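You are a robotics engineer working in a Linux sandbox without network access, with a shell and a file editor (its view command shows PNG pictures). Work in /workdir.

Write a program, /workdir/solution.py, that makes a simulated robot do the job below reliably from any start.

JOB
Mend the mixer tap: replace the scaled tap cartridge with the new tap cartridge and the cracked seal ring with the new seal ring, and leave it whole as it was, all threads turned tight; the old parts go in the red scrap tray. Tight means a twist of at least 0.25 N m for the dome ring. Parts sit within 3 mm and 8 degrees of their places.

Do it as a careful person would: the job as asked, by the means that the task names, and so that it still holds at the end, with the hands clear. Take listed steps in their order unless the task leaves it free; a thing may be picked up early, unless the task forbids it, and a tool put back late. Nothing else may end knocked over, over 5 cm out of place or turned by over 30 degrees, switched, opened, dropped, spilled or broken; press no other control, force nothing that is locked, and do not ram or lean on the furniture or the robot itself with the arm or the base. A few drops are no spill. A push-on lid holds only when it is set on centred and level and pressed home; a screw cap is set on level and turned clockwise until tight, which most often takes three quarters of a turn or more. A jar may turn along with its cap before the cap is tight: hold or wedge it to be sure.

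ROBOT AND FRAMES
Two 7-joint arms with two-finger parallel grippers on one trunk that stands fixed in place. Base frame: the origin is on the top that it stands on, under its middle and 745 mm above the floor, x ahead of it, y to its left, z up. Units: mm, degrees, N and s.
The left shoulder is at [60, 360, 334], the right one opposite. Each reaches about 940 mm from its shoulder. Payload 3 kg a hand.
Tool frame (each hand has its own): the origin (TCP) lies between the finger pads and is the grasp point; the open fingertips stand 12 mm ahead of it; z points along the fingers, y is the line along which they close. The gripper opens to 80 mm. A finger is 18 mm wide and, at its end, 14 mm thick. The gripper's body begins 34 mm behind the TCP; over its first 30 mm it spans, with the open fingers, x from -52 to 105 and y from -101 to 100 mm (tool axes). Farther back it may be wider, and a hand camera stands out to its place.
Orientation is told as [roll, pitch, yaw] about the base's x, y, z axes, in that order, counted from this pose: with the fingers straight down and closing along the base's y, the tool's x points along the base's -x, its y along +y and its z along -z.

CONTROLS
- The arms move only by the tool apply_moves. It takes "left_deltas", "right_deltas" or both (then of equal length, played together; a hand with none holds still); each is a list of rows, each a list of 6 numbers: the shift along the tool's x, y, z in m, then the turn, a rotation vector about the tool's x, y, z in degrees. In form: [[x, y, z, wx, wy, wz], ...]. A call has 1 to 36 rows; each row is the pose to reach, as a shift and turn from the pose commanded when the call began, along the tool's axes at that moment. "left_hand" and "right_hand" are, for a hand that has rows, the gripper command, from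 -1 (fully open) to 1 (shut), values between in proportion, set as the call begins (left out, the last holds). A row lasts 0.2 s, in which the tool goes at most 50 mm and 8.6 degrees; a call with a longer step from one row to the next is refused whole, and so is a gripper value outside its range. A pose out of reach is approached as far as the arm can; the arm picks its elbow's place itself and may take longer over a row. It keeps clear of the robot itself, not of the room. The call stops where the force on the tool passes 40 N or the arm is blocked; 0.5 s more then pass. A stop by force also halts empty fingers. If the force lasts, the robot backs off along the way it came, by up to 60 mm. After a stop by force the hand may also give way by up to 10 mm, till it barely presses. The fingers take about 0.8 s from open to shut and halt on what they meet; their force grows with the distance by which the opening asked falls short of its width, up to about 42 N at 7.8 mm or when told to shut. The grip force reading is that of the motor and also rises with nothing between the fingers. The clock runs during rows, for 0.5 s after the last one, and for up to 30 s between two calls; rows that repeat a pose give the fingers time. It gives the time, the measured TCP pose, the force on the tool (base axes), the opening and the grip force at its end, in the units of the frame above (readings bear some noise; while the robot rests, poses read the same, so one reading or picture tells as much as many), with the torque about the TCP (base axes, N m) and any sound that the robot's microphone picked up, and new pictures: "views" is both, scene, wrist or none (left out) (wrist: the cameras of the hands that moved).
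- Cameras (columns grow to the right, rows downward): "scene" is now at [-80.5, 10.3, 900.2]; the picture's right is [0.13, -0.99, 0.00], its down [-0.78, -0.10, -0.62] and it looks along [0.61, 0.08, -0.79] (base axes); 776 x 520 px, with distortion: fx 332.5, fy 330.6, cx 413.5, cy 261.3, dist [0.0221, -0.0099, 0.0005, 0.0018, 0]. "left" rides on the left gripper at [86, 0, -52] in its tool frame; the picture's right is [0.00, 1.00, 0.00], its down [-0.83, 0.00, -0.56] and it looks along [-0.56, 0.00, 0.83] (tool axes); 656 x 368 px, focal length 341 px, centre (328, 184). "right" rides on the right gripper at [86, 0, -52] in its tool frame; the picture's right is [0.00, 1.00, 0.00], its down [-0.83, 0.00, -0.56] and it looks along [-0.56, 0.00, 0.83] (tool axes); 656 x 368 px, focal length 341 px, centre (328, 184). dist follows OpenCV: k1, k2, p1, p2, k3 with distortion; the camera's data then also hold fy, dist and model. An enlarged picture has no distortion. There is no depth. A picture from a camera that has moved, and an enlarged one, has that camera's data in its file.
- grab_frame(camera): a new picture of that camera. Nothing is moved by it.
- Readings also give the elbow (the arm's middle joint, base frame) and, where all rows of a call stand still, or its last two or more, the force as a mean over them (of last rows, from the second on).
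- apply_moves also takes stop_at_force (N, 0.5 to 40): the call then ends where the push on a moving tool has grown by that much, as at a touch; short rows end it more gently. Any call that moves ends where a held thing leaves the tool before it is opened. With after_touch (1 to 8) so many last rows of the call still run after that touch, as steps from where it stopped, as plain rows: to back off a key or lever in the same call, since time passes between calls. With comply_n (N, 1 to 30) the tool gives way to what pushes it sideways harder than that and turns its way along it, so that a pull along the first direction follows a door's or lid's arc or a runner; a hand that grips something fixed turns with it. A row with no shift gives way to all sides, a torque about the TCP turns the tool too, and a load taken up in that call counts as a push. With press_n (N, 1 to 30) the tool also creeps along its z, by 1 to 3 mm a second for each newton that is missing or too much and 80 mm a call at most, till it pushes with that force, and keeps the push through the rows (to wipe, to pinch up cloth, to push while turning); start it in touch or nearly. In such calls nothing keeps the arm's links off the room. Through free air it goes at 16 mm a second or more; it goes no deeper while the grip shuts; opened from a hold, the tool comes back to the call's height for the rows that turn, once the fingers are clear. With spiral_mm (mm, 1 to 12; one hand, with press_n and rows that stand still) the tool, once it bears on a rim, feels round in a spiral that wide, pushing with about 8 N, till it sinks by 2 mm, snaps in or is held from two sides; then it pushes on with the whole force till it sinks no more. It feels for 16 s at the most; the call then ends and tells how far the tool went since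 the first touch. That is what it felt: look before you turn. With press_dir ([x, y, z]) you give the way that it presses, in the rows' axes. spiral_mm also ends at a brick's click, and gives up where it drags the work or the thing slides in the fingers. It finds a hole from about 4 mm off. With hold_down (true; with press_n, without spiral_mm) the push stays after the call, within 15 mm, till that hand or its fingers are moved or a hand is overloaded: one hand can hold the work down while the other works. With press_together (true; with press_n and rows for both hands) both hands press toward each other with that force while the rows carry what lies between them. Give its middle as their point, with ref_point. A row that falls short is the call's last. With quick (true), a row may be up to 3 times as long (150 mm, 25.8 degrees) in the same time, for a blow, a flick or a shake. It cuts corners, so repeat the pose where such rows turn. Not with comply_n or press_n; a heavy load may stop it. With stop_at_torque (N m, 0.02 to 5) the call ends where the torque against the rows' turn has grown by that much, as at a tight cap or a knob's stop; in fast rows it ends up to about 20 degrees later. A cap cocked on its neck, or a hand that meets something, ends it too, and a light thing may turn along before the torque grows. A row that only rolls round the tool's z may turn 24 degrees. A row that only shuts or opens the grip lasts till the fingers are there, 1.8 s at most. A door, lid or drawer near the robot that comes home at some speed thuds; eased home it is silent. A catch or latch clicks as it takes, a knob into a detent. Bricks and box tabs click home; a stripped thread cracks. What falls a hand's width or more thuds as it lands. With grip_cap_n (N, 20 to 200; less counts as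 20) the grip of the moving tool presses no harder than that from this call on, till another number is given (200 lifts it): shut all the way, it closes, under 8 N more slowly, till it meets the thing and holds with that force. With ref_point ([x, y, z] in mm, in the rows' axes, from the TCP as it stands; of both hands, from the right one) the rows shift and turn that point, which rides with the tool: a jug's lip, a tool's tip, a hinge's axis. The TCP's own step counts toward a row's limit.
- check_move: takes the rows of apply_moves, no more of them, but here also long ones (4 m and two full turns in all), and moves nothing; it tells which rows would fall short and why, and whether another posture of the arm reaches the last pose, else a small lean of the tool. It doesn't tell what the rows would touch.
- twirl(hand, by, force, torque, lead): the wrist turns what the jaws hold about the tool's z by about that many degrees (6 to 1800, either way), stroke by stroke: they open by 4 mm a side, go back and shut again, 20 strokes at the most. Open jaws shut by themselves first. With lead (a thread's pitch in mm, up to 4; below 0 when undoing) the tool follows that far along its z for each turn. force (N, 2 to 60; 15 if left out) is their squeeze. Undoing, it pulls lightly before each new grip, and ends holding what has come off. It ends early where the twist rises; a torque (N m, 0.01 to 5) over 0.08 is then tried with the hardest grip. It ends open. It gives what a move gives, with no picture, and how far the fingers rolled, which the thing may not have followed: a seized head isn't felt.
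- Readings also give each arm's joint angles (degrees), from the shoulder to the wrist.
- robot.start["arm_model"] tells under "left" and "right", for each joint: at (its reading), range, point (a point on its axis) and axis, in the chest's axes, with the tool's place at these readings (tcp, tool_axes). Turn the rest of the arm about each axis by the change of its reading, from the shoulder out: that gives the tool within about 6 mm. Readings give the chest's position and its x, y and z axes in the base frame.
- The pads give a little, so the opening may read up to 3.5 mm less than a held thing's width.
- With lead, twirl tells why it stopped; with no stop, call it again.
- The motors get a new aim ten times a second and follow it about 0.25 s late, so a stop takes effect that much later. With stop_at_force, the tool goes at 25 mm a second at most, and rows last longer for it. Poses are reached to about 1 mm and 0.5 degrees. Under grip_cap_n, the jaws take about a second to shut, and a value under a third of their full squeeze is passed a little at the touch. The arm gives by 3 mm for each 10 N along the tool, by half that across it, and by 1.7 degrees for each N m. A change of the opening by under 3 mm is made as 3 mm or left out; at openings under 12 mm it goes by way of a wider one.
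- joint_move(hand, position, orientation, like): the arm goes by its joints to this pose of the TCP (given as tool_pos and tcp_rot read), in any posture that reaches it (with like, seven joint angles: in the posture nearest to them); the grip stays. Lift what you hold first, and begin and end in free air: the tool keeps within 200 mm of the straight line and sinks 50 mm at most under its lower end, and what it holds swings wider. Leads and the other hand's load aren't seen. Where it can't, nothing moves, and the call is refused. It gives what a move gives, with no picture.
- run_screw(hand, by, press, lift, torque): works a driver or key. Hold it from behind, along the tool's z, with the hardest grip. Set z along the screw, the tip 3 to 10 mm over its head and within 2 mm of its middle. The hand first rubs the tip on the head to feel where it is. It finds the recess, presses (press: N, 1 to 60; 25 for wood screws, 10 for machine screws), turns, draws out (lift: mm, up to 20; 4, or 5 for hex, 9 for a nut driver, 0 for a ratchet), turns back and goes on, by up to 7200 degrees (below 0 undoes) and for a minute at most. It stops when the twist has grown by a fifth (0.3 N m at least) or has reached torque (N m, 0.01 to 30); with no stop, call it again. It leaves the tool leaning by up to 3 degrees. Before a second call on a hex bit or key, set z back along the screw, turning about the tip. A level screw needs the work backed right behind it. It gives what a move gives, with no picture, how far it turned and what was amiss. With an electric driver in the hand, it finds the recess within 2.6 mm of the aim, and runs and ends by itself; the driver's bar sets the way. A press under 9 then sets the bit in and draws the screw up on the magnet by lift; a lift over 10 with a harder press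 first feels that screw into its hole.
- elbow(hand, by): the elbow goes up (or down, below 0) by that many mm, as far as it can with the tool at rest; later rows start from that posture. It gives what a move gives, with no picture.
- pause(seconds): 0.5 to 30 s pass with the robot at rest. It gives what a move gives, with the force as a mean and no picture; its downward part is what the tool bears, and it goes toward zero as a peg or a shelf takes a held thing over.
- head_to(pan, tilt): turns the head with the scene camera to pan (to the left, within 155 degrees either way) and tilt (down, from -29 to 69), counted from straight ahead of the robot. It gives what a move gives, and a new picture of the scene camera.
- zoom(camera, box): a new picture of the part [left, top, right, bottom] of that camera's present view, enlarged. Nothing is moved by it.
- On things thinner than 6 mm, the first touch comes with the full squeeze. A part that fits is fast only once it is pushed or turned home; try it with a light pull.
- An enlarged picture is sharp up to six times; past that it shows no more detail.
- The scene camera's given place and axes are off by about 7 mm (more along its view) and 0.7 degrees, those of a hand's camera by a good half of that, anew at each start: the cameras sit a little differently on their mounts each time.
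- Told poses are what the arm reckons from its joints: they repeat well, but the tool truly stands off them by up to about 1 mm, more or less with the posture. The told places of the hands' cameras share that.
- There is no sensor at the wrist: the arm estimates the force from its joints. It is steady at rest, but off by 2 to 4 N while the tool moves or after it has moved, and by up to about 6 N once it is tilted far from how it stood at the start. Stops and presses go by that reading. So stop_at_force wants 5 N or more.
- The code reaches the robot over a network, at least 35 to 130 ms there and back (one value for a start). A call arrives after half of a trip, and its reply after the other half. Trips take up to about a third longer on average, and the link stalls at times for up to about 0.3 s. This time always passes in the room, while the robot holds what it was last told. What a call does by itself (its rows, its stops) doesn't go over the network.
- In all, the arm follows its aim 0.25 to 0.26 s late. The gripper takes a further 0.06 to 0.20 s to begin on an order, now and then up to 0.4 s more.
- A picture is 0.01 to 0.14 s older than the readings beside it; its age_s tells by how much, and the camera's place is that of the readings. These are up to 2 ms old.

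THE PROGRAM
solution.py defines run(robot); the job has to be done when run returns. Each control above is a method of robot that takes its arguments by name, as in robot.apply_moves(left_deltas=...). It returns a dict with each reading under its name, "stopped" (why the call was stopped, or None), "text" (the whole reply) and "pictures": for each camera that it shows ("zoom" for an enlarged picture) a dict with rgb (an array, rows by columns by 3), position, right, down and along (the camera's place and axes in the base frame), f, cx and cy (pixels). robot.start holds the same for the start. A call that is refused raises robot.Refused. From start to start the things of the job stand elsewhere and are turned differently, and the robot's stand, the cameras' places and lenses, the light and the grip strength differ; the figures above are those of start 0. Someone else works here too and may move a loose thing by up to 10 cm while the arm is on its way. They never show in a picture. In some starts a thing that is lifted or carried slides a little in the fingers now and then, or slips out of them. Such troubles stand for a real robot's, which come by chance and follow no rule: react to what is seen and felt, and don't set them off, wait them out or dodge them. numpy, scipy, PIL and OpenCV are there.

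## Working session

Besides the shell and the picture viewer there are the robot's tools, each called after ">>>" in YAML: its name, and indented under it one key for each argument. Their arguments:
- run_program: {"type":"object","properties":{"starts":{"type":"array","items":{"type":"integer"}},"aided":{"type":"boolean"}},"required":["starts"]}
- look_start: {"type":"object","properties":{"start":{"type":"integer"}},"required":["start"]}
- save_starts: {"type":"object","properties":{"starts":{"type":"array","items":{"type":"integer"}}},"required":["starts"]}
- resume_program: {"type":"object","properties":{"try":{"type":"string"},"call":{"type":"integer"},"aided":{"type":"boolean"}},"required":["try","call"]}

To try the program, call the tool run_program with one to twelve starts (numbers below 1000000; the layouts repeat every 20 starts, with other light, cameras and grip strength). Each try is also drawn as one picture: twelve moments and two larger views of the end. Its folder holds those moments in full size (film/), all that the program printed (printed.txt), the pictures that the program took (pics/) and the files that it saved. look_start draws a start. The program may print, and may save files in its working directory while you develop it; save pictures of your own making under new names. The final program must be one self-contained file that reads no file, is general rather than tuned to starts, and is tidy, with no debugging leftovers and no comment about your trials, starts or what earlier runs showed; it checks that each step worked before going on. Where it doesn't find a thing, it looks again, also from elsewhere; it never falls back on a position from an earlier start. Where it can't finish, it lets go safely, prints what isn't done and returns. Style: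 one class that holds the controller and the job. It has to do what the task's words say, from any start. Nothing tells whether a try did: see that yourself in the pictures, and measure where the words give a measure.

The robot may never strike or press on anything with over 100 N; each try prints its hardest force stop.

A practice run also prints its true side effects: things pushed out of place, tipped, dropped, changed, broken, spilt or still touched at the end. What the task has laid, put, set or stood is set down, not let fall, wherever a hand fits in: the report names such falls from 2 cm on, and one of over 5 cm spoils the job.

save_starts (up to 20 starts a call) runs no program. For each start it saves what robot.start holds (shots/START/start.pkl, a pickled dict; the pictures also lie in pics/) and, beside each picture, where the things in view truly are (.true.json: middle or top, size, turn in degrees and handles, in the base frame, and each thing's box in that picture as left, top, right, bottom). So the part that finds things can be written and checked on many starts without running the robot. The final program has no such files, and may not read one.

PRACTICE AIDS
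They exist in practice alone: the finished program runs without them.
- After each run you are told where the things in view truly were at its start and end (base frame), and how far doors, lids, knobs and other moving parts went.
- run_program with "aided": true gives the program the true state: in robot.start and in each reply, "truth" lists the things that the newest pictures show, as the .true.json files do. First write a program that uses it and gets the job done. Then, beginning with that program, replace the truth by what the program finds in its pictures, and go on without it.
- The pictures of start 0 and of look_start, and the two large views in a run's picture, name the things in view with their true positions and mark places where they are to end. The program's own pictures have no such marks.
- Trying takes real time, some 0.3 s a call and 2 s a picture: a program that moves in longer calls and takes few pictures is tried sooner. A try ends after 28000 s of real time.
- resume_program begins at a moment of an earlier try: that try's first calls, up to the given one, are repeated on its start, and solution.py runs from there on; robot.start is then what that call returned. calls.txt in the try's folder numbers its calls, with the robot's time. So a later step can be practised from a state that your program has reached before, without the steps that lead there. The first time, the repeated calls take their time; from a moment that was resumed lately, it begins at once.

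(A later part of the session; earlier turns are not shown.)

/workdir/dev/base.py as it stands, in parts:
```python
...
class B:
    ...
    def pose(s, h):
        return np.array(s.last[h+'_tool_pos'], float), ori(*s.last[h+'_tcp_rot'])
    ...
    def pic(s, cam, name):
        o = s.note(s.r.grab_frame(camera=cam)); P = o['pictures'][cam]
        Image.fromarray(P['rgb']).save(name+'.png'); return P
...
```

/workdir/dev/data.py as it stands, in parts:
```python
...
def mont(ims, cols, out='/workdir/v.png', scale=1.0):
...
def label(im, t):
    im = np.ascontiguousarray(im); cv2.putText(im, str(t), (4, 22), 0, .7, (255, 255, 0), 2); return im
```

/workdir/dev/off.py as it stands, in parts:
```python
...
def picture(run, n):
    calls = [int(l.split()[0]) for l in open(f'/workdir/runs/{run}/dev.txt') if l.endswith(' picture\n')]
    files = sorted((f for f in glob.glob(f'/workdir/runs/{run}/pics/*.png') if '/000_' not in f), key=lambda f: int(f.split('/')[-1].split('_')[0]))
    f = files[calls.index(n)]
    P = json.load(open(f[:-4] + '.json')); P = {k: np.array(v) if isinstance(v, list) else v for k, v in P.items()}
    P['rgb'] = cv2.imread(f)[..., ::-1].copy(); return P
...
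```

>>> run_program:
  starts: [0,1,2,3,4,5]
  aided: true

```text
start 0: the program ran to its end; ended at 387 s after 233 calls; force stops 0; side effects: none; picture: runs/037_start0/film.png
truly, at the start (base frame, mm): tap cartridge middle [479.0, 140.0, 46.0], turned -72.0 degrees; seal ring middle [612.0, 202.0, 23.0], turned 45.0 degrees; dome ring middle [502.0, 21.0, 98.0], turned 45.0 degrees; tap lever middle [525.0, -2.0, 131.0], turned 45.0 degrees; red scrap tray top [674.0, 90.0, 16.0], turned 45.0 degrees; tap body middle [521.0, 2.0, 54.0], turned 45.0 degrees; mixer tap board middle [513.0, 11.0, 11.0], turned 45.0 degrees; scrap tray middle [674.0, 90.0, 25.0], turned 45.0 degrees; mixer tap leaflet middle [270.0, 176.0, 133.0], turned 44.0 degrees; blue pyjama top middle [421.0, 582.0, 39.0], its own corners (two of the hem, then the upper outer ends) [[609.0, 566.0, 2.0], [404.0, 769.0, 2.0], [387.0, 647.0, 47.0], [481.0, 546.0, 47.0]], the middle of its top edge [491.0, 654.0, 47.0], 43% lying open
truly, at the end (base frame, mm): tap cartridge middle [503.0, 19.0, 98.0], turned 46.0 degrees; seal ring middle [503.0, 19.0, 111.0], turned 54.0 degrees; dome ring middle [361.0, -9.0, 24.0], turned 105.0 degrees; tap lever middle [412.0, -125.0, 28.0], turned 15.0 degrees; scaled tap cartridge middle [646.0, 61.0, 50.0], turned 46.0 degrees; cracked seal ring middle [699.0, 116.0, 19.0], turned 149.0 degrees; red scrap tray top [674.0, 90.0, 16.0], turned 45.0 degrees; blue pyjama top middle [421.0, 582.0, 39.0], its own corners (two of the hem, then the upper outer ends) [[609.0, 566.0, 2.0], [404.0, 769.0, 2.0], [387.0, 647.0, 47.0], [481.0, 546.0, 47.0]], the middle of its top edge [491.0, 654.0, 47.0], 43% lying open
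Trouble in fitting the new seal ring: the new seal ring isn't seated
Trouble in fitting the new seal ring: the new seal ring isn't seated
Trouble in fitting the new seal ring: the new seal ring isn't seated
Trouble in fitting the new seal ring: the new seal ring isn't seated
Not done: fitting the new seal ring; screwing the dome ring tight; pressing the lever home

start 1: the program ran to its end; ended at 418 s after 251 calls; force stops 0; side effects: none; picture: runs/037_start1/film.png
truly, at the start (base frame, mm): tap cartridge middle [568.0, 112.0, 46.0], turned -11.0 degrees; seal ring middle [612.0, 202.0, 23.0], turned 45.0 degrees; dome ring middle [502.0, 21.0, 98.0], turned 45.0 degrees; tap lever middle [525.0, -2.0, 131.0], turned 45.0 degrees; red scrap tray top [674.0, 90.0, 16.0], turned 45.0 degrees; tap body middle [521.0, 2.0, 54.0], turned 45.0 degrees; mixer tap board middle [513.0, 11.0, 11.0], turned 45.0 degrees; scrap tray middle [674.0, 90.0, 25.0], turned 45.0 degrees; mixer tap leaflet middle [263.0, 151.0, 133.0], turned 54.0 degrees
truly, at the end (base frame, mm): tap cartridge middle [503.0, 20.0, 98.0], turned 47.0 degrees; seal ring middle [502.0, 20.0, 111.0], turned 24.0 degrees; dome ring middle [362.0, -8.0, 24.0], turned 105.0 degrees; tap lever middle [411.0, -123.0, 28.0], turned 15.0 degrees; scaled tap cartridge middle [647.0, 61.0, 50.0], turned 45.0 degrees; cracked seal ring middle [701.0, 117.0, 19.0], turned 150.0 degrees; red scrap tray top [674.0, 90.0, 16.0], turned 45.0 degrees; blue pyjama top middle [421.0, 582.0, 39.0], its own corners (two of the hem, then the upper outer ends) [[609.0, 566.0, 2.0], [404.0, 769.0, 2.0], [387.0, 647.0, 47.0], [481.0, 546.0, 47.0]], the middle of its top edge [491.0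, 654.0, 47.0], 43% lying open
Trouble in fitting the new seal ring: the new seal ring isn't seated
Trouble in fitting the new seal ring: the new seal ring isn't seated
Trouble in fitting the new seal ring: the new seal ring isn't seated
Trouble in fitting the new seal ring: the new seal ring isn't seated
Not done: fitting the new seal ring; screwing the dome ring tight; pressing the lever home

start 2: the program ran to its end; ended at 538 s after 308 calls; force stops 0; side effects: none; picture: runs/037_start2/film.png
truly, at the start (base frame, mm): tap cartridge middle [508.0, 147.0, 46.0], turned 19.0 degrees; seal ring middle [541.0, 202.0, 23.0], turned 45.0 degrees; dome ring middle [431.0, 21.0, 98.0], turned 45.0 degrees; tap lever middle [454.0, -2.0, 131.0], turned 45.0 degrees; red scrap tray top [603.0, 90.0, 16.0], turned 45.0 degrees; tap body middle [450.0, 2.0, 54.0], turned 45.0 degrees; mixer tap board middle [442.0, 11.0, 11.0], turned 45.0 degrees; scrap tray middle [603.0, 90.0, 25.0], turned 45.0 degrees; blue pyjama top middle [350.0, 582.0, 39.0], its own corners (two of the hem, then the upper outer ends) [[538.0, 566.0, 2.0], [334.0, 769.0, 2.0], [316.0, 647.0, 47.0], [410.0, 546.0, 47.0]], the middle of its top edge [420.0, 654.0, 47.0], 43% lying open
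truly, at the end (base frame, mm): tap cartridge middle [432.0, 21.0, 98.0], turned 45.0 degrees; seal ring middle [430.0, 23.0, 99.0], turned 42.0 degrees; dome ring middle [431.0, 22.0, 98.0], turned 172.0 degrees; tap lever middle [453.0, -2.0, 131.0], turned 44.0 degrees; scaled tap cartridge middle [577.0, 61.0, 50.0], turned 45.0 degrees; cracked seal ring middle [630.0, 118.0, 19.0], turned 156.0 degrees; red scrap tray top [603.0, 90.0, 16.0], turned 45.0 degrees; blue pyjama top middle [350.0, 582.0, 39.0], its own corners (two of the hem, then the upper outer ends) [[538.0, 566.0, 2.0], [334.0, 769.0, 2.0], [316.0, 647.0, 47.0], [410.0, 546.0, 47.0]], the middle of its top edge [420.0, 654.0, 47.0], 43% lying open
Trouble in taking the lever off: the lever slipped out of the fingers
Trouble in fitting the new cartridge: the new cartridge doesn't go in
The tap is mended.

start 3: the program ran to its end; ended at 360 s after 202 calls; force stops 1, the hardest at 40 N; side effects: none; picture: runs/037_start3/film.png
truly, at the start (base frame, mm): tap cartridge middle [547.0, 214.0, 46.0], turned -131.0 degrees; seal ring middle [612.0, 202.0, 23.0], turned 45.0 degrees; dome ring middle [502.0, 21.0, 98.0], turned 45.0 degrees; tap lever middle [525.0, -2.0, 131.0], turned 45.0 degrees; red scrap tray top [672.0, 130.0, 16.0], turned -129.0 degrees; tap body middle [521.0, 2.0, 54.0], turned 45.0 degrees; mixer tap board middle [513.0, 11.0, 11.0], turned 45.0 degrees; scrap tray middle [672.0, 130.0, 25.0], turned -129.0 degrees; mixer tap leaflet middle [260.0, 151.0, 133.0], turned 49.0 degrees; blue pyjama top middle [421.0, 582.0, 39.0], its own corners (two of the hem, then the upper outer ends) [[609.0, 566.0, 2.0], [404.0, 769.0, 2.0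], [387.0, 647.0, 47.0], [481.0, 546.0, 47.0]], the middle of its top edge [491.0, 654.0, 47.0], 43% lying open
truly, at the end (base frame, mm): tap cartridge middle [547.0, 214.0, 46.0], turned -131.0 degrees; seal ring middle [612.0, 201.0, 23.0], turned 45.0 degrees; dome ring middle [360.0, -7.0, 24.0], turned 111.0 degrees; tap lever middle [412.0, -123.0, 28.0], turned 16.0 degrees; scaled tap cartridge middle [648.0, 99.0, 50.0], turned 36.0 degrees; cracked seal ring middle [509.0, -114.0, 15.0], turned 0.0 degrees; red scrap tray top [672.0, 130.0, 16.0], turned -129.0 degrees; blue pyjama top middle [421.0, 582.0, 39.0], its own corners (two of the hem, then the upper outer ends) [[609.0, 566.0, 2.0], [404.0, 769.0, 2.0], [387.0, 647.0, 47.0], [481.0, 546.0, 47.0]], the middle of its top edge [491.0, 654.0, 47.0], 43% lying open
Trouble in putting the old seal ring in the tray: there is no room for the hand at the old seal ring
Trouble in putting the old seal ring in the tray: there is no room for the hand at the old seal ring
Trouble in putting the old seal ring in the tray: there is no room for the hand at the old seal ring
Trouble in putting the old seal ring in the tray: there is no room for the hand at the old seal ring
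Not done: putting the old seal ring in the tray; fitting the new cartridge; fitting the new seal ring; screwing the dome ring tight; pressing the lever home

start 4: the program ran to its end; ended at 394 s after 235 calls; force stops 0; side effects: none; picture: runs/037_start4/film.png
truly, at the start (base frame, mm): tap cartridge middle [484.0, 123.0, 46.0], turned 74.0 degrees; seal ring middle [541.0, 202.0, 23.0], turned 45.0 degrees; dome ring middle [431.0, 21.0, 98.0], turned 45.0 degrees; tap lever middle [454.0, -2.0, 131.0], turned 45.0 degrees; red scrap tray top [603.0, 90.0, 16.0], turned 45.0 degrees; tap body middle [450.0, 2.0, 54.0], turned 45.0 degrees; mixer tap leaflet middle [237.0, 170.0, 133.0], turned 42.0 degrees; scrap tray middle [603.0, 90.0, 25.0], turned 45.0 degrees; mixer tap board middle [442.0, 11.0, 11.0], turned 45.0 degrees; blue pyjama top middle [350.0, 582.0, 39.0], its own corners (two of the hem, then the upper outer ends) [[538.0, 566.0, 2.0], [334.0, 769.0, 2.0], [316.0, 647.0, 47.0], [410.0, 546.0, 47.0]], the middle of its top edge [420.0, 654.0, 47.0], 43% lying open
truly, at the end (base frame, mm): tap cartridge middle [432.0, 20.0, 98.0], turned 46.0 degrees; seal ring middle [431.0, 20.0, 111.0], turned 44.0 degrees; dome ring middle [288.0, -6.0, 24.0], turned 106.0 degrees; tap lever middle [340.0, -123.0, 28.0], turned 15.0 degrees; scaled tap cartridge middle [576.0, 61.0, 50.0], turned 46.0 degrees; cracked seal ring middle [630.0, 118.0, 19.0], turned 165.0 degrees; red scrap tray top [603.0, 90.0, 16.0], turned 45.0 degrees; blue pyjama top middle [350.0, 582.0, 39.0], its own corners (two of the hem, then the upper outer ends) [[538.0, 566.0, 2.0], [334.0, 769.0, 2.0], [316.0, 647.0, 47.0], [410.0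, 546.0, 47.0]], the middle of its top edge [420.0, 654.0, 47.0], 43% lying open
Trouble in fitting the new seal ring: the new seal ring isn't seated
Trouble in fitting the new seal ring: the new seal ring isn't seated
Trouble in fitting the new seal ring: the new seal ring isn't seated
Trouble in fitting the new seal ring: the new seal ring isn't seated
Not done: fitting the new seal ring; screwing the dome ring tight; pressing the lever home

start 5: the program ran to its end; ended at 524 s after 306 calls; force stops 0; side effects: none; picture: runs/037_start5/film.png
truly, at the start (base frame, mm): tap cartridge middle [454.0, 109.0, 46.0], turned 180.0 degrees; seal ring middle [612.0, 202.0, 23.0], turned 45.0 degrees; dome ring middle [502.0, 21.0, 98.0], turned 45.0 degrees; tap lever middle [525.0, -2.0, 131.0], turned 45.0 degrees; red scrap tray top [674.0, 90.0, 16.0], turned 45.0 degrees; tap body middle [521.0, 2.0, 54.0], turned 45.0 degrees; scrap tray middle [674.0, 90.0, 25.0], turned 45.0 degrees; mixer tap board middle [513.0, 11.0, 11.0], turned 45.0 degrees
truly, at the end (base frame, mm): tap cartridge middle [456.0, 93.0, 28.0], turned 50.0 degrees; seal ring middle [511.0, 18.0, 87.0], turned -96.0 degrees; dome ring middle [359.0, -7.0, 24.0], turned 109.0 degrees; tap lever middle [411.0, -122.0, 28.0], turned 15.0 degrees; scaled tap cartridge middle [648.0, 62.0, 50.0], turned 46.0 degrees; cracked seal ring middle [701.0, 119.0, 19.0], turned 153.0 degrees; red scrap tray top [673.0, 92.0, 16.0], turned 46.0 degrees; blue pyjama top middle [421.0, 582.0, 39.0], its own corners (two of the hem, then the upper outer ends) [[609.0, 566.0, 2.0], [404.0, 769.0, 2.0], [387.0, 647.0, 47.0], [481.0, 546.0, 47.0]], the middle of its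 top edge [491.0, 654.0, 47.0], 43% lying open
Trouble in fitting the new seal ring: the new seal ring misses the stem
Trouble in freeing the hand: the new seal ring slipped out of the fingers
Trouble in fitting the new seal ring: the tap is not where it was
Trouble in fitting the new seal ring: the tap is not where it was
Trouble in fitting the new seal ring: the tap is not where it was
Not done: fitting the new seal ring; screwing the dome ring tight; pressing the lever home
```

```bash
cd /workdir && for s in 0 5; do echo == $s; awk '/# pick_up new seal/{n++} n==2{print}' runs/037_start$s/dev.txt | grep -v "picture\|refit" | head -24 | cut -c1-225; done; for s in 1 2 4; do grep -A2 "check_grip.*seal" runs/037_start$s/dev.txt | head -2 | cut -c1-240;  grep "spot.*new seal" runs/037_start$s/dev.txt | sed -n 4,5p| cut -c1-200; done
```

```text
== 0
# pick_up new seal ring (call 187 t308.9)
  choose [0.0s] [527.5, 161.2, 25.1, 135.3, 0.0, 0.0]
    188 t310.2 r n1 d[0.0, 0.0, 0.0, 0.0, 0.0, 0.0] {'right_hand': -0.25} -> [528.2, 161.6, 100.3] [-0.3, 0.1, 62.9] F [0.0, 0.6, 0.9] T -0.01 w 49.6 g 0.0  
    189 t313.8 r n15 d[0.7, 0.8, 52.1, -0.1, -0.1, -72.3]  -> [527.1, 161.0, 48.0] [0.0, -0.1, 135.3] F [-0.7, 1.1, -0.7] T 0.14 w 49.6 g 0.1  
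  confirm [0.0s] new seal ring p [527.5, 161.2, 12.1] yaw -14.7 tilt 0.0 | err [-0.5, -0.8, 0.1] true yaw 31.0 tilt 0 like 0.70
    191 t315.4 r n5 d[0.1, -0.1, 22.8, 0.0, 0.0, 0.0] {'stop_at_force': 12} -> [528.0, 161.3, 25.1] [0.0, -0.1, 135.3] F [1.2, 1.2, 0.1] T 0.16 w 49.6 g 0.1  
    192 t316.6 r n1 d[0.0, 0.0, 0.0, 0.0, 0.0, 0.0] {'right_hand': 1.0} -> [527.8, 161.3, 25.2] [0.0, -0.1, 135.2] F [0.0, 1.0, 1.1] T 0.12 w 17.0 g 42.2  
    193 t318.8 r n8 d[-0.0, -0.0, -14.0, 0.0, -0.0, 0.0]  -> [527.4, 161.4, 39.4] [0.0, -0.1, 135.3] F [0.0, 1.3, -0.9] T 0.03 w 17.0 g 41.4  
    194 t319.5 r n1 d[0.1, -0.0, -1.9, 0.0, 0.0, 0.0]  -> [527.6, 161.5, 41.4] [0.0, -0.1, 135.3] F [-0.1, 2.0, 0.1] T 0.02 w 17.0 g 42.0  
    195 t323.1 r n14 d[79.7, 119.8, -116.3, -0.0, 0.1, -0.4]  -> [500.3, 20.1, 157.1] [-0.3, 0.0, 135.8] F [0.8, 0.4, 1.9] T 0.01 w 17.0 g 41.8  
    196 t325.6 r n10 d[-0.0, 0.1, 23.9, -0.1, 0.0, 0.0] {'stop_at_force': 12} -> [499.6, 19.4, 133.0] [-0.3, 0.0, 135.8] F [-0.3, 1.3, 1.2] T -0.02 w 34.8 g 42.2  
  check_grip [0.0s] new seal ring: in hand [-0.1, -0.0, 13.1] seen-diff [2.3, 0.0, 2.0] rot [0.0, -3.0, 0.0] like 0.37 p [499.6, 19.5, 119.9] yaw -14.2 tilt 0.3 | err [-4.4, 2.5, -0.1] true yaw 43.0 tilt 1
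    198 t327.5 r n10 d[-0.0, -0.2, 24.9, -0.1, 0.0, 0.0] {'stop_at_force': 12} -> [500.2, 20.0, 126.0] [-0.3, 0.0, 135.8] F [-1.1, 1.1, -0.9] T 0.16 w 35.5 g 41.8  STOP stopped in row 7 (right hand): the force on the tool cha
  lower [0.0s] lack 16.6
    199 t328.5 r n1 d[0.0, 0.0, 0.0, 0.0, 0.0, 0.0] {'right_hand': -0.25} -> [500.2, 20.0, 125.9] [-0.3, 0.0, 135.8] F [-1.1, 1.0, -1.0] T 0.18 w 49.6 g 0.0  
    200 t329.5 r n2 d[0.4, -0.1, -31.1, -0.3, -0.0, -10.0]  -> [500.1, 19.4, 157.2] [0.3, 0.1, 145.7] F [1.1, 1.0, 0.4] T 0.08 w 49.6 g 0.0  
    201 t330.6 r n1 d[0.0, 0.0, 0.0, 0.0, 0.0, 0.0] {'right_hand': -1.0} -> [500.2, 19.5, 157.2] [0.2, 0.0, 145.7] F [1.0, 1.1, 0.5] T 0.09 w 79.5 g 0.0  
    203 t333.7 r n12 d[0.0, -0.2, 0.1, 0.1, -0.1, 90.0]  -> [500.6, 19.2, 156.9] [0.3, 0.3, 55.4] F [-1.0, 0.6, 1.7] T 0.06 w 79.5 g 0.0  
  spot [1.1s] new seal ring: p [502.1, 18.0, 109.4] yaw 47.1 tilt 26.2 | err [-0.9, -0.9, 1.1] true yaw 47.0 tilt 38 like [0.58, 0.16] tint 0.11
  !! fit_seal: the new seal ring isn't seated
# free_hand (call 204 t333.7)
    205 t335.9 r n2 d[0.0, 0.0, -13.0, 0.0, -0.0, 0.0]  -> [500.3, 20.0, 171.0] [0.3, 0.3, 55.7] F [1.0, 1.0, 0.8] T -0.05 w 79.5 g 0.1  
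# fit_seal (call 205 t335.9)
    206 t337.1 r n1 d[0.0, 0.0, 0.0, 0.0, 0.0, 0.0] {'right_hand': 0.30000000000000004} -> [500.4, 19.9, 170.7] [0.3, 0.3, 55.7] F [0.9, 0.9, 0.8] T -0.04 w 28.1 g 0.1  
== 5
# pick_up new seal ring (call 207 t352.6)
  choose [0.0s] [531.3, 163.3, 24.8, 134.8, 0.0, 0.0]
    208 t353.9 r n1 d[0.0, 0.0, 0.0, 0.0, 0.0, 0.0] {'right_hand': -0.25} -> [531.6, 163.9, 99.6] [0.3, -0.1, 62.8] F [-0.7, -0.9, -0.1] T -0.04 w 50.1 g 0.0  
    209 t357.5 r n15 d[0.4, 0.0, 52.2, 0.1, 0.2, -71.9]  -> [531.6, 162.9, 47.3] [0.2, 0.1, 134.9] F [-1.3, -1.4, -0.6] T 0.13 w 50.1 g 0.1  
  confirm [0.0s] new seal ring p [531.1, 163.3, 11.8] yaw -15.2 tilt 0.0 | err [0.1, 0.3, -0.2] true yaw 31.0 tilt 0 like 0.72
    211 t359.2 r n5 d[-0.3, 0.1, 22.6, 0.1, -0.0, 0.0] {'stop_at_force': 12} -> [530.3, 163.9, 25.4] [0.1, 0.1, 134.9] F [-0.4, -0.5, -0.6] T 0.25 w 50.1 g 0.1  
    212 t360.8 r n1 d[0.0, 0.0, 0.0, 0.0, 0.0, 0.0] {'right_hand': 1.0} -> [531.0, 163.4, 26.6] [0.0, 0.1, 134.9] F [-0.6, -1.2, 1.6] T 0.18 w 17.2 g 37.6  
    213 t363.5 r n8 d[0.0, 0.0, -14.0, 0.0, -0.0, -0.0]  -> [531.5, 163.5, 39.0] [-0.1, 0.1, 134.9] F [-0.5, -0.2, 0.2] T 0.26 w 17.6 g 29.3  
    214 t364.5 r n2 d[-0.1, 0.2, -2.2, -0.0, -0.0, 0.0]  -> [530.6, 163.1, 41.3] [-0.1, 0.1, 134.9] F [0.0, -1.0, 1.0] T -0.04 w 17.6 g 29.2  
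    215 t368.0 r n14 d[79.5, 120.2, -117.3, -0.0, -0.1, -0.2]  -> [500.9, 22.6, 158.8] [-0.1, 0.1, 134.9] F [-0.2, -1.1, 0.2] T 0.25 w 17.6 g 28.6  
    216 t370.1 r n10 d[0.2, -0.1, 24.0, -0.0, -0.0, -0.1] {'stop_at_force': 12} -> [501.7, 21.9, 138.9] [0.0, 0.1, 134.8] F [0.0, -0.6, 2.1] T 0.25 w 8.1 g 37.6  STOP stopped in row 9 (right hand): the held thing left the too
  !! fit_seal: the new seal ring misses the stem
# free_hand (call 216 t370.1)
    217 t372.9 r n11 d[0.0, 0.0, -20.0, -0.0, -0.0, -0.0]  -> [501.7, 22.0, 158.4] [0.0, 0.1, 134.9] F [0.9, -1.0, -1.4] T 0.24 w 7.9 g 37.9  
# put_down (call 217 t372.9)
  choose [0.2s] [530.7, 162.9, 26.8, 120.0, 0.0, 0.0]
    218 t375.5 r n12 d[-79.6, -120.0, 53.6, -0.0, -0.1, 14.8]  -> [530.3, 161.2, 160.1] [0.1, 0.2, 120.1] F [0.4, -0.3, -2.4] T 0.35 w 0.0 g 29.4 HEARD thud STOP stopped in row 9 (right hand): the held thing left the tool; th
  !! put_down: the new seal ring slipped out of the fingers
    219 t376.9 r n1 d[0.0, 0.0, 0.0, 0.0, 0.0, 0.0] {'right_hand': -0.25} -> [530.3, 161.2, 160.2] [0.0, 0.2, 120.0] F [0.9, -0.3, -2.1] T 0.33 w 49.8 g 0.0  
    220 t377.6 r n1 d[0.0, 0.0, -9.9, -0.0, -0.0, 0.0]  -> [530.3, 161.4, 169.9] [0.0, 0.2, 120.0] F [0.4, -0.2, -2.7] T 0.2 w 49.8 g 0.0  
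# fit_seal (call 220 t377.6)
    221 t379.6 r n7 d[0.4, 0.1, -36.2, 0.1, -0.2, -32.9]  -> [530.3, 161.0, 206.1] [0.0, 0.1, 153.4] F [-0.2, 0.8, -0.5] T 0.27 w 49.8 g 0.1  
    222 t380.8 r n1 d[0.0, 0.0, 0.0, 0.0, 0.0, 0.0] {'right_hand': -1.0} -> [530.4, 160.9, 205.8] [0.0, 0.1, 152.9] F [-0.5, 0.3, -0.3] T 0.13 w 79.8 g 0.0  
    224 t384.1 r n13 d[-0.0, -0.0, -0.1, -0.0, -0.0, 90.1]  -> [530.7, 161.0, 206.5] [0.1, 0.2, 62.5] F [-0.8, 0.3, -0.8] T 0.17 w 79.8 g 0.0  
  check_grip [0.0s] new seal ring: in hand [0.3, -0.0, 12.8] seen-diff [0.7, 0.1, 0.5] rot [0.0, -1.1, 0.0] like 0.59 p [500.8, 20.5, 120.0] yaw -15.0 tilt 0.1 | err [-1.2, 1.5, 0.0] true yaw 22.0 tilt 0
    216 t359.6 r n10 d[-0.0, -0.1, 24.9, 0.0, 0.0, 0.0] {'stop_at_force': 12} -> [500.7, 21.2, 124.9] [0.1, -0.1, 135.0] F [1.2, -0.1, 2.6] T -0.08 w 36.2 g 39.2  STOP stopped in row 6 (right hand): the force on the tool changed by as much 
  spot [0.5s] new seal ring: p [501.0, 21.2, 108.4] yaw 42.2 tilt 21.8 | err [-0.3, 0.3, 0.2] true yaw 23.0 tilt 21 like [0.71, 0.67] tint 0.13
  spot [0.6s] new seal ring: p [501.0, 21.3, 108.4] yaw 42.3 tilt 21.4 | err [-0.3, 0.5, 0.2] true yaw 23.0 tilt 20 like [0.68, 0.66] tint 0.13
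  check_grip [0.0s] new seal ring: in hand [0.3, -0.0, 13.6] seen-diff [-1.5, -0.0, -0.7] rot [-0.0, -0.1, 0.0] like 0.55 p [430.0, 22.4, 120.0] yaw -14.6 tilt 0.4 | err [-0.0, -0.7, 0.0] true yaw 42.0 tilt 0
    225 t394.6 r n10 d[-0.1, -0.2, 24.8, 0.0, 0.1, 0.0] {'stop_at_force': 12} -> [430.2, 22.8, 110.4] [0.0, -0.3, 135.4] F [-1.2, -0.6, 2.2] T 0.12 w 35.8 g 48.7  
  spot [0.1s] new seal ring: p [429.3, 23.7, 96.9] yaw -0.1 tilt 0.0 | err [-0.7, 0.7, 0.9] true yaw 42.0 tilt 0 like [0.6, 0.67] tint 0.12
  check_grip [0.0s] new seal ring: in hand [0.4, -0.0, 13.9] seen-diff [0.9, 0.0, 0.8] rot [-0.0, -1.5, -0.0] like 0.57 p [430.0, 21.6, 120.4] yaw -14.6 tilt 0.1 | err [-2.0, 1.6, 0.4] true yaw 42.0 tilt 0
    200 t334.3 r n10 d[-0.2, 0.2, 25.0, -0.0, -0.0, 0.1] {'stop_at_force': 12} -> [429.9, 22.5, 126.7] [-0.1, 0.1, 135.4] F [-0.3, 1.0, -0.4] T -0.01 w 35.9 g 36.2  STOP stopped in row 6 (right hand): the force on the tool changed by as muc
  spot [0.5s] new seal ring: p [429.4, 21.7, 108.6] yaw 55.8 tilt 23.3 | err [-0.5, 0.3, 0.4] true yaw 46.0 tilt 24 like [0.65, 0.73] tint 0.12
  spot [0.6s] new seal ring: p [430.2, 21.8, 109.1] yaw 50.6 tilt 21.4 | err [-0.9, 0.3, 0.9] true yaw 46.0 tilt 21 like [0.65, 0.77] tint 0.12
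```

```bash
cd /workdir && cat > dev/e17.py <<'E'
import builtins
def run(robot):
    b = B(robot); h = 'right'
    S = np.array([527.6, 161.3, 0]); A = np.array([500.6, 19.6, 0]); X = np.array([1, -1, 0])/2**.5
    def go(*a, **k):
        global print
        print = lambda *a: None
        b.go(h, *a, **k); print = builtins.print
    def T():
        b.pic(h, 'x'); t = b.T['seal ring']; d = t['centre'] - b.pose(h)[0] - [.6, .6, 0]
        return f"[{b.last[h+'_grip_width']}/{b.last[h+'_grip_force']:.0f} x{d@X:.0f} z{d[2]:.0f} t{t['tilt']}]"
    for rep in range(4):
      for w, cap in VAR:
        go(S + 45*Z, grip=50, step=20, hold=1); go(S + 24.8*Z, step=5, hold=1); z = b.pose(h)[0][2]
        go(grip=w, grip_cap_n=cap); L = [f'c{w} cap{cap} z{z}', '!' * bool(b.last['stopped'])]
        go(S + 40*Z, step=3); L.append(T())
        go(S + 160*Z, step=25); go(A + 158*Z, step=25); L.append(T())
        if b.T['seal ring']['centre'][2] > 130:
            go(A + 134*Z, step=2.5, stop_at_force=12); L.append(T())
            go(A + 158*Z, step=2.5); L.append(T())
        print(*L)
        go(S + 160*Z, step=25); go(S + 26*Z, step=15); go(grip=50); go(S + 60*Z, step=20); b.pic(h, 'x'); t = b.T['seal ring']
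        if t['centre'][2] != 15 or np.linalg.norm(t['centre'] - S) > 30: print('lost', t['centre']); return
        S = np.array(t['centre']) * [1, 1, 0] - [.6, .6, 0]
VAR = ((0, 20), (0, 200), (27, 200))
E
cat dev/base.py dev/e17.py > solution.py
```

```text
(no output)
```

>>> resume_program:
  try: "037_start0"
  call: 191
  aided: true

```text
start 0: the program ran to its end; ended at 337 s after 17 calls; force stops 0; side effects: none; picture: runs/038_start0/film.png
truly, at the start (base frame, mm): tap cartridge middle [479.0, 140.0, 46.0], turned -72.0 degrees; seal ring middle [612.0, 202.0, 23.0], turned 45.0 degrees; dome ring middle [502.0, 21.0, 98.0], turned 45.0 degrees; tap lever middle [525.0, -2.0, 131.0], turned 45.0 degrees; red scrap tray top [674.0, 90.0, 16.0], turned 45.0 degrees; tap body middle [521.0, 2.0, 54.0], turned 45.0 degrees; mixer tap board middle [513.0, 11.0, 11.0], turned 45.0 degrees; scrap tray middle [674.0, 90.0, 25.0], turned 45.0 degrees; mixer tap leaflet middle [270.0, 176.0, 133.0], turned 44.0 degrees; blue pyjama top middle [421.0, 582.0, 39.0], its own corners (two of the hem, then the upper outer ends) [[609.0, 566.0, 2.0], [404.0, 769.0, 2.0], [387.0, 647.0, 47.0], [481.0, 546.0, 47.0]], the middle of its top edge [491.0, 654.0, 47.0], 43% lying open
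truly, at the end (base frame, mm): tap cartridge middle [502.0, 20.0, 98.0], turned 46.0 degrees; seal ring middle [503.0, 21.0, 111.0], turned 39.0 degrees; dome ring middle [361.0, -9.0, 24.0], turned 105.0 degrees; tap lever middle [412.0, -125.0, 28.0], turned 15.0 degrees; red scrap tray top [674.0, 90.0, 16.0], turned 45.0 degrees; tap body middle [520.0, 2.0, 54.0], turned 45.0 degrees; mixer tap board middle [512.0, 10.0, 11.0], turned 45.0 degrees; scrap tray middle [674.0, 90.0, 25.0], turned 45.0 degrees; mixer tap leaflet middle [270.0, 176.0, 133.0], turned 44.0 degrees; blue pyjama top middle [421.0, 582.0, 39.0], its own corners (two of the hem, then the upper outer ends) [[609.0, 566.0, 2.0], [404.0, 769.0, 2.0], [387.0, 647.0, 47.0], [481.0, 546.0, 47.0]], the middle of its top edge [491.0, 654.0, 47.0], 43% lying open
c0 cap20 z24.8  [19.6/18 x1 z-10 t0] [19.6/18 x2 z-10 t0] [35.1/24 x2 z-10 t0] [18.9/0 x2 z-39 t31]
lost [503.0, 21.0, 111.0]
```

```bash
cd /workdir && sed -i 's/            go(A + 158\*Z, step=2.5); L.append(T())/            go(grip=0, grip_cap_n=200); go(A + 158*Z, step=2); L.append(T())/' dev/e17.py && cat dev/base.py dev/e17.py > solution.py
```

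```text
(no output)
```

>>> resume_program:
  try: "037_start0"
  call: 191
  aided: true

```text
start 0: the program ran to its end; ended at 549 s after 180 calls; force stops 0; side effects: none; picture: runs/039_start0/film.png
truly, at the start (base frame, mm): tap cartridge middle [479.0, 140.0, 46.0], turned -72.0 degrees; seal ring middle [612.0, 202.0, 23.0], turned 45.0 degrees; dome ring middle [502.0, 21.0, 98.0], turned 45.0 degrees; tap lever middle [525.0, -2.0, 131.0], turned 45.0 degrees; red scrap tray top [674.0, 90.0, 16.0], turned 45.0 degrees; tap body middle [521.0, 2.0, 54.0], turned 45.0 degrees; mixer tap board middle [513.0, 11.0, 11.0], turned 45.0 degrees; scrap tray middle [674.0, 90.0, 25.0], turned 45.0 degrees; mixer tap leaflet middle [270.0, 176.0, 133.0], turned 44.0 degrees; blue pyjama top middle [421.0, 582.0, 39.0], its own corners (two of the hem, then the upper outer ends) [[609.0, 566.0, 2.0], [404.0, 769.0, 2.0], [387.0, 647.0, 47.0], [481.0, 546.0, 47.0]], the middle of its top edge [491.0, 654.0, 47.0], 43% lying open
truly, at the end (base frame, mm): tap cartridge middle [502.0, 20.0, 98.0], turned 46.0 degrees; seal ring middle [501.0, 20.0, 111.0], turned 48.0 degrees; dome ring middle [361.0, -9.0, 24.0], turned 105.0 degrees; tap lever middle [412.0, -125.0, 28.0], turned 15.0 degrees; cracked seal ring middle [699.0, 116.0, 19.0], turned 149.0 degrees; red scrap tray top [674.0, 90.0, 16.0], turned 45.0 degrees; tap body middle [520.0, 2.0, 54.0], turned 45.0 degrees; mixer tap board middle [512.0, 10.0, 11.0], turned 45.0 degrees; scrap tray middle [674.0, 90.0, 25.0], turned 45.0 degrees; mixer tap leaflet middle [270.0, 176.0, 133.0], turned 44.0 degrees; blue pyjama top middle [421.0, 582.0, 39.0], its own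 corners (two of the hem, then the upper outer ends) [[609.0, 566.0, 2.0], [404.0, 769.0, 2.0], [387.0, 647.0, 47.0], [481.0, 546.0, 47.0]], the middle of its top edge [491.0, 654.0, 47.0], 43% lying open
c0 cap20 z24.2  [19.6/17 x0 z-10 t0] [19.6/16 x-0 z-9 t0] [35.5/28 x1 z-9 t0] [17.4/41 x2 z-12 t1]
c0 cap200 z24.0  [17.4/42 x0 z-10 t1] [17.4/42 x-0 z-9 t1] [34.8/42 x0 z-10 t0] [17.0/42 x-0 z-10 t0]
c27 cap200 z24.6  [27.8/2 x0 z-10 t0] [27.8/3 x0 z-10 t0] [35.9/42 x1 z-10 t0] [17.0/42 x0 z-13 t0]
c0 cap20 z24.7  [19.2/18 x0 z-10 t0] [19.2/18 x1 z-10 t0] [34.8/26 x1 z-9 t0] [17.0/42 x1 z-12 t0]
c0 cap200 z24.3  [17.0/42 x1 z-10 t0] [17.0/42 x1 z-9 t0] [34.4/42 x1 z-9 t0] [17.0/42 x1 z-11 t0]
c27 cap200 z24.5  [27.8/3 x1 z-10 t0] [27.8/3 x1 z-9 t0] [35.5/42 x0 z-9 t0] [17.0/42 x1 z-13 t0]
c0 cap20 z24.2  [19.2/17 x1 z-9 t0] [19.2/17 x0 z-10 t0] [34.8/26 x1 z-10 t0] [17.0/42 x1 z-13 t0]
c0 cap200 z24.3  [17.0/42 x1 z-9 t0] [17.0/41 x1 z-9 t0] [34.8/43 x1 z-9 t0] [17.0/42 x1 z-12 t0]
c27 cap200 z24.7  [27.8/3 x1 z-9 t0] [27.8/2 x1 z-10 t0] [35.5/42 x1 z-10 t0] [17.0/43 x1 z-12 t0]
c0 cap20 z25.1  [19.2/18 x1 z-10 t0] [19.2/17 x1 z-10 t0] [35.1/24 x1 z-10 t0] [0.0/30 x2 z-36 t2]
lost [501.0, 20.0, 111.0]
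```

```bash
cd /workdir && grep -h "check_grip" runs/037_start*/dev.txt runs/029_start*/dev.txt | grep -v seal | cut -c21-250; echo; grep -v '^    ' runs/037_start2/dev.txt | grep -B6 -A8 '!!' | cut -c1-230 | head -48
```

```text
new cartridge: in hand [-0.1, -0.0, 63.2] seen-diff [-1.0, 0.1, -0.6] rot [0.4, -0.8, 0.0] like 0.62 p [500.7, 19.7, 108.2] yaw 45.7 tilt 0.2 | err [-0.2, -1.2, 0.2] true yaw 46.0 tilt 0
new cartridge: in hand [-0.3, -0.0, 63.4] seen-diff [-0.2, 0.1, -0.5] rot [-0.0, -0.8, 0.1] like 0.79 p [500.8, 22.1, 107.5] yaw 44.7 tilt 0.4 | err [-0.2, -0.2, 0.5] true yaw 44.0 tilt 0
new cartridge: in hand [0.0, -0.0, 63.4] seen-diff [-0.1, 0.1, 4.1] rot [0.2, -1.8, 0.0] like 0.62 p [430.3, 22.7, 109.2] yaw 45.2 tilt 0.4 | err [-0.4, 0.8, 7.2] true yaw 45.0 tilt 0
new cartridge: in hand [-0.1, -0.0, 63.2] seen-diff [-0.0, -0.1, -0.0] rot [0.0, -0.5, 0.1] like 0.80 p [429.9, 22.6, 107.9] yaw 45.1 tilt 0.2 | err [-1.1, 0.7, 0.9] true yaw 45.0 tilt 0
dome ring: in hand [0.1, 0.0, 14.6] seen-diff [0.1, -0.1, 0.2] rot [-0.2, -0.1, 0.0] like 0.61 p [430.1, 22.5, 144.0] yaw -74.3 tilt 0.1 | err [-0.9, 0.5, 1.0] true yaw 165.0 tilt 0
lever: in hand [0.1, -0.0, 15.0] seen-diff [-0.4, 0.0, 0.7] rot [0.0, -0.4, -0.1] like 0.71 p [429.5, 23.4, 144.0] yaw 43.6 tilt 0.2 | err [-0.0, 0.8, 2.1] true yaw 44.0 tilt 2
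new cartridge: in hand [0.2, -0.0, 62.7] seen-diff [-0.5, 0.1, -0.7] rot [0.2, -0.9, -0.1] like 0.74 p [429.9, 21.0, 108.1] yaw 45.2 tilt 0.3 | err [0.0, 0.1, 0.1] true yaw 46.0 tilt 1
new cartridge: in hand [-0.1, 0.0, 63.5] seen-diff [-1.0, 0.1, 0.6] rot [0.3, -0.2, -0.0] like 0.59 p [502.1, 21.2, 108.0] yaw 45.2 tilt 0.4 | err [0.4, -0.7, -0.0] true yaw 46.0 tilt 1

  spot [0.1s] lever: p [430.6, 22.1, 115.2] yaw 44.9 tilt 0.0 | err [-0.4, 1.0, 0.2] true yaw 45.0 tilt 0 like [0.74, 0.75]
# pick_up lever (call 22 t45.4)
  choose [0.0s] [430.6, 22.1, 129.7, 134.9, 0.0, 0.0]
  confirm [0.0s] lever p [430.4, 22.2, 115.2] yaw 44.6 tilt 0.0 | err [-0.7, 1.0, 0.2] true yaw 45.0 tilt 0 like 0.70
# put_down (call 29 t55.4)
  choose [0.0s] [331.7, -90.7, 26.5, 105.0, 0.0, 0.0]
  !! put_down: the lever slipped out of the fingers
  !! take_off: the lever slipped out of the fingers
# free_hand (call 31 t62.4)
# take_off lever (call 34 t67.7)
  spot [2.6s] lever: p [331.8, -89.4, 12.3] yaw 11.6 tilt 0.0 | err [-0.7, 0.6, 0.3] true yaw 12.0 tilt 0 like [0.61, 0.66]
# take_off dome ring (call 39 t74.1)
  refit_tap [0.1s] p [430.3, 22.5, 0.0] yaw 45.8 tilt 0.0 | err [-0.6, 1.9, 0.0] true yaw 45.0 tilt 0 like 0.44
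  spot [0.1s] dome ring: p [430.2, 21.9, 86.7] yaw 44.9 tilt 0.0 | err [-0.8, 0.9, 0.7] true yaw 45.0 tilt 0 like [0.7, 0.63]
# pick_up dome ring (call 43 t81.7)
  choose [0.1s] [430.2, 21.9, 101.2, -30.1, 0.0, 0.0]
--
  spot [1.2s] new cartridge: p [506.7, 149.7, 12.2] yaw 19.5 tilt 0.0 | err [-0.8, 1.2, 0.2] true yaw 19.0 tilt 0 like [0.8, 0.82, 0.77] tint 0.09
# pick_up new cartridge (call 150 t263.7)
  choose [0.0s] [506.7, 149.7, 75.7, 109.5, 0.0, 0.0]
  confirm [0.0s] new cartridge p [506.7, 149.7, 12.2] yaw 19.5 tilt 0.0 | err [-0.8, 1.3, 0.2] true yaw 19.0 tilt 0 like 0.81
  check_grip [0.0s] new cartridge: in hand [0.0, -0.0, 63.4] seen-diff [-0.1, 0.1, 4.1] rot [0.2, -1.8, 0.0] like 0.62 p [430.3, 22.7, 109.2] yaw 45.2 tilt 0.4 | err [-0.4, 0.8, 7.2] true yaw 45.0 tilt 0
  lower [0.0s] lack 6.9
  !! fit_cartridge: the new cartridge doesn't go in
# free_hand (call 160 t284.7)
# put_down (call 161 t287.5)
  choose [0.0s] [458.9, 163.6, 75.4, 135.0, 0.0, 0.0]
# fit_cartridge (call 166 t298.1)
  refit_tap [0.1s] p [430.0, 22.6, 0.0] yaw 45.1 tilt 0.0 | err [-1.1, 0.8, -0.0] true yaw 45.0 tilt 0 like 0.57
  spot [1.1s] new cartridge: p [457.3, 164.4, 12.6] yaw 45.3 tilt 0.0 | err [-0.6, 1.4, 0.6] true yaw 45.0 tilt 0 like [0.81, 0.82, 0.85] tint 0.08
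# pick_up new cartridge (call 177 t314.4)
  choose [0.0s] [457.3, 164.4, 76.1, 135.3, 0.0, 0.0]
```

```bash
cd /workdir && grep -v '^    ' runs/037_start5/dev.txt | sed -n '/slipped/,$p' | cut -c1-200 | head -22; cd dev; python3 - <<'E'
from off import *
run='037_start5'
calls=[int(l.split()[0]) for l in open(f'/workdir/runs/{run}/dev.txt') if l.endswith(' picture\n')]
c=[n for n in calls if n>=210][:12]
mont([label(picture(run,n)['rgb'],n) for n in (c[0],c[1],c[2],c[3],c[7],c[11])],3,scale=.8)
E
```

```text
  !! put_down: the new seal ring slipped out of the fingers
# fit_seal (call 220 t377.6)
  spot [0.8s] new seal ring: None like 
  spot [1.4s] new seal ring: p [403.7, -24.7, 12.8] yaw -0.0 tilt 0.0 | err [0.7, 0.3, 0.8] true yaw 80.0 tilt 180 like [0.66, 0.0, 0.66, 0.67] tint 0.13
  spot [0.1s] new seal ring: p [403.6, -24.8, 12.1] yaw -0.1 tilt 0.0 | err [0.6, 0.2, 0.1] true yaw 80.0 tilt 180 like [0.7, 0.75] tint 0.14
# pick_up new seal ring (call 237 t406.3)
  choose [0.1s] [403.6, -24.8, 25.1, -0.1, 0.0, 0.0]
  confirm [0.0s] new seal ring p [403.6, -24.9, 12.1] yaw -0.1 tilt 0.0 | err [0.6, 0.1, 0.1] true yaw 80.0 tilt 180 like 0.51
  check_grip [0.0s] new seal ring: in hand [0.8, 0.0, 12.7] seen-diff [-0.5, 0.0, -0.6] rot [-0.0, 0.3, 0.0] like 0.11 p [501.4, 21.9, 120.4] yaw 134.9 tilt 0.3 | err [1.4, -1.1, 0.4] true yaw -138.0 
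  lower [0.0s] lack 4.1
  !! refit_tap: the tap is not where it was
  !! fit_seal: the tap is not where it was
# free_hand (call 254 t435.6)
# fit_seal (call 255 t436.7)
  calibrate [1.4s] p [502.6, 21.6, 0.0] yaw 45.3 tilt 0.0 | err [-13.5, 0.8, -7.0] true yaw 57.0 tilt 6 like 0.42 mount [3.8, -4.1, 2.1]
  !! refit_tap: the tap is not where it was
  !! fit_seal: the tap is not where it was
# free_hand (call 279 t477.6)
# fit_seal (call 280 t478.7)
  calibrate [1.3s] p [502.4, 21.5, 0.0] yaw 45.3 tilt 0.0 | err [-13.6, 0.7, -7.0] true yaw 57.0 tilt 6 like 0.41 mount [3.7, -4.0, 2.1]
  !! refit_tap: the tap is not where it was
  !! fit_seal: the tap is not where it was
```

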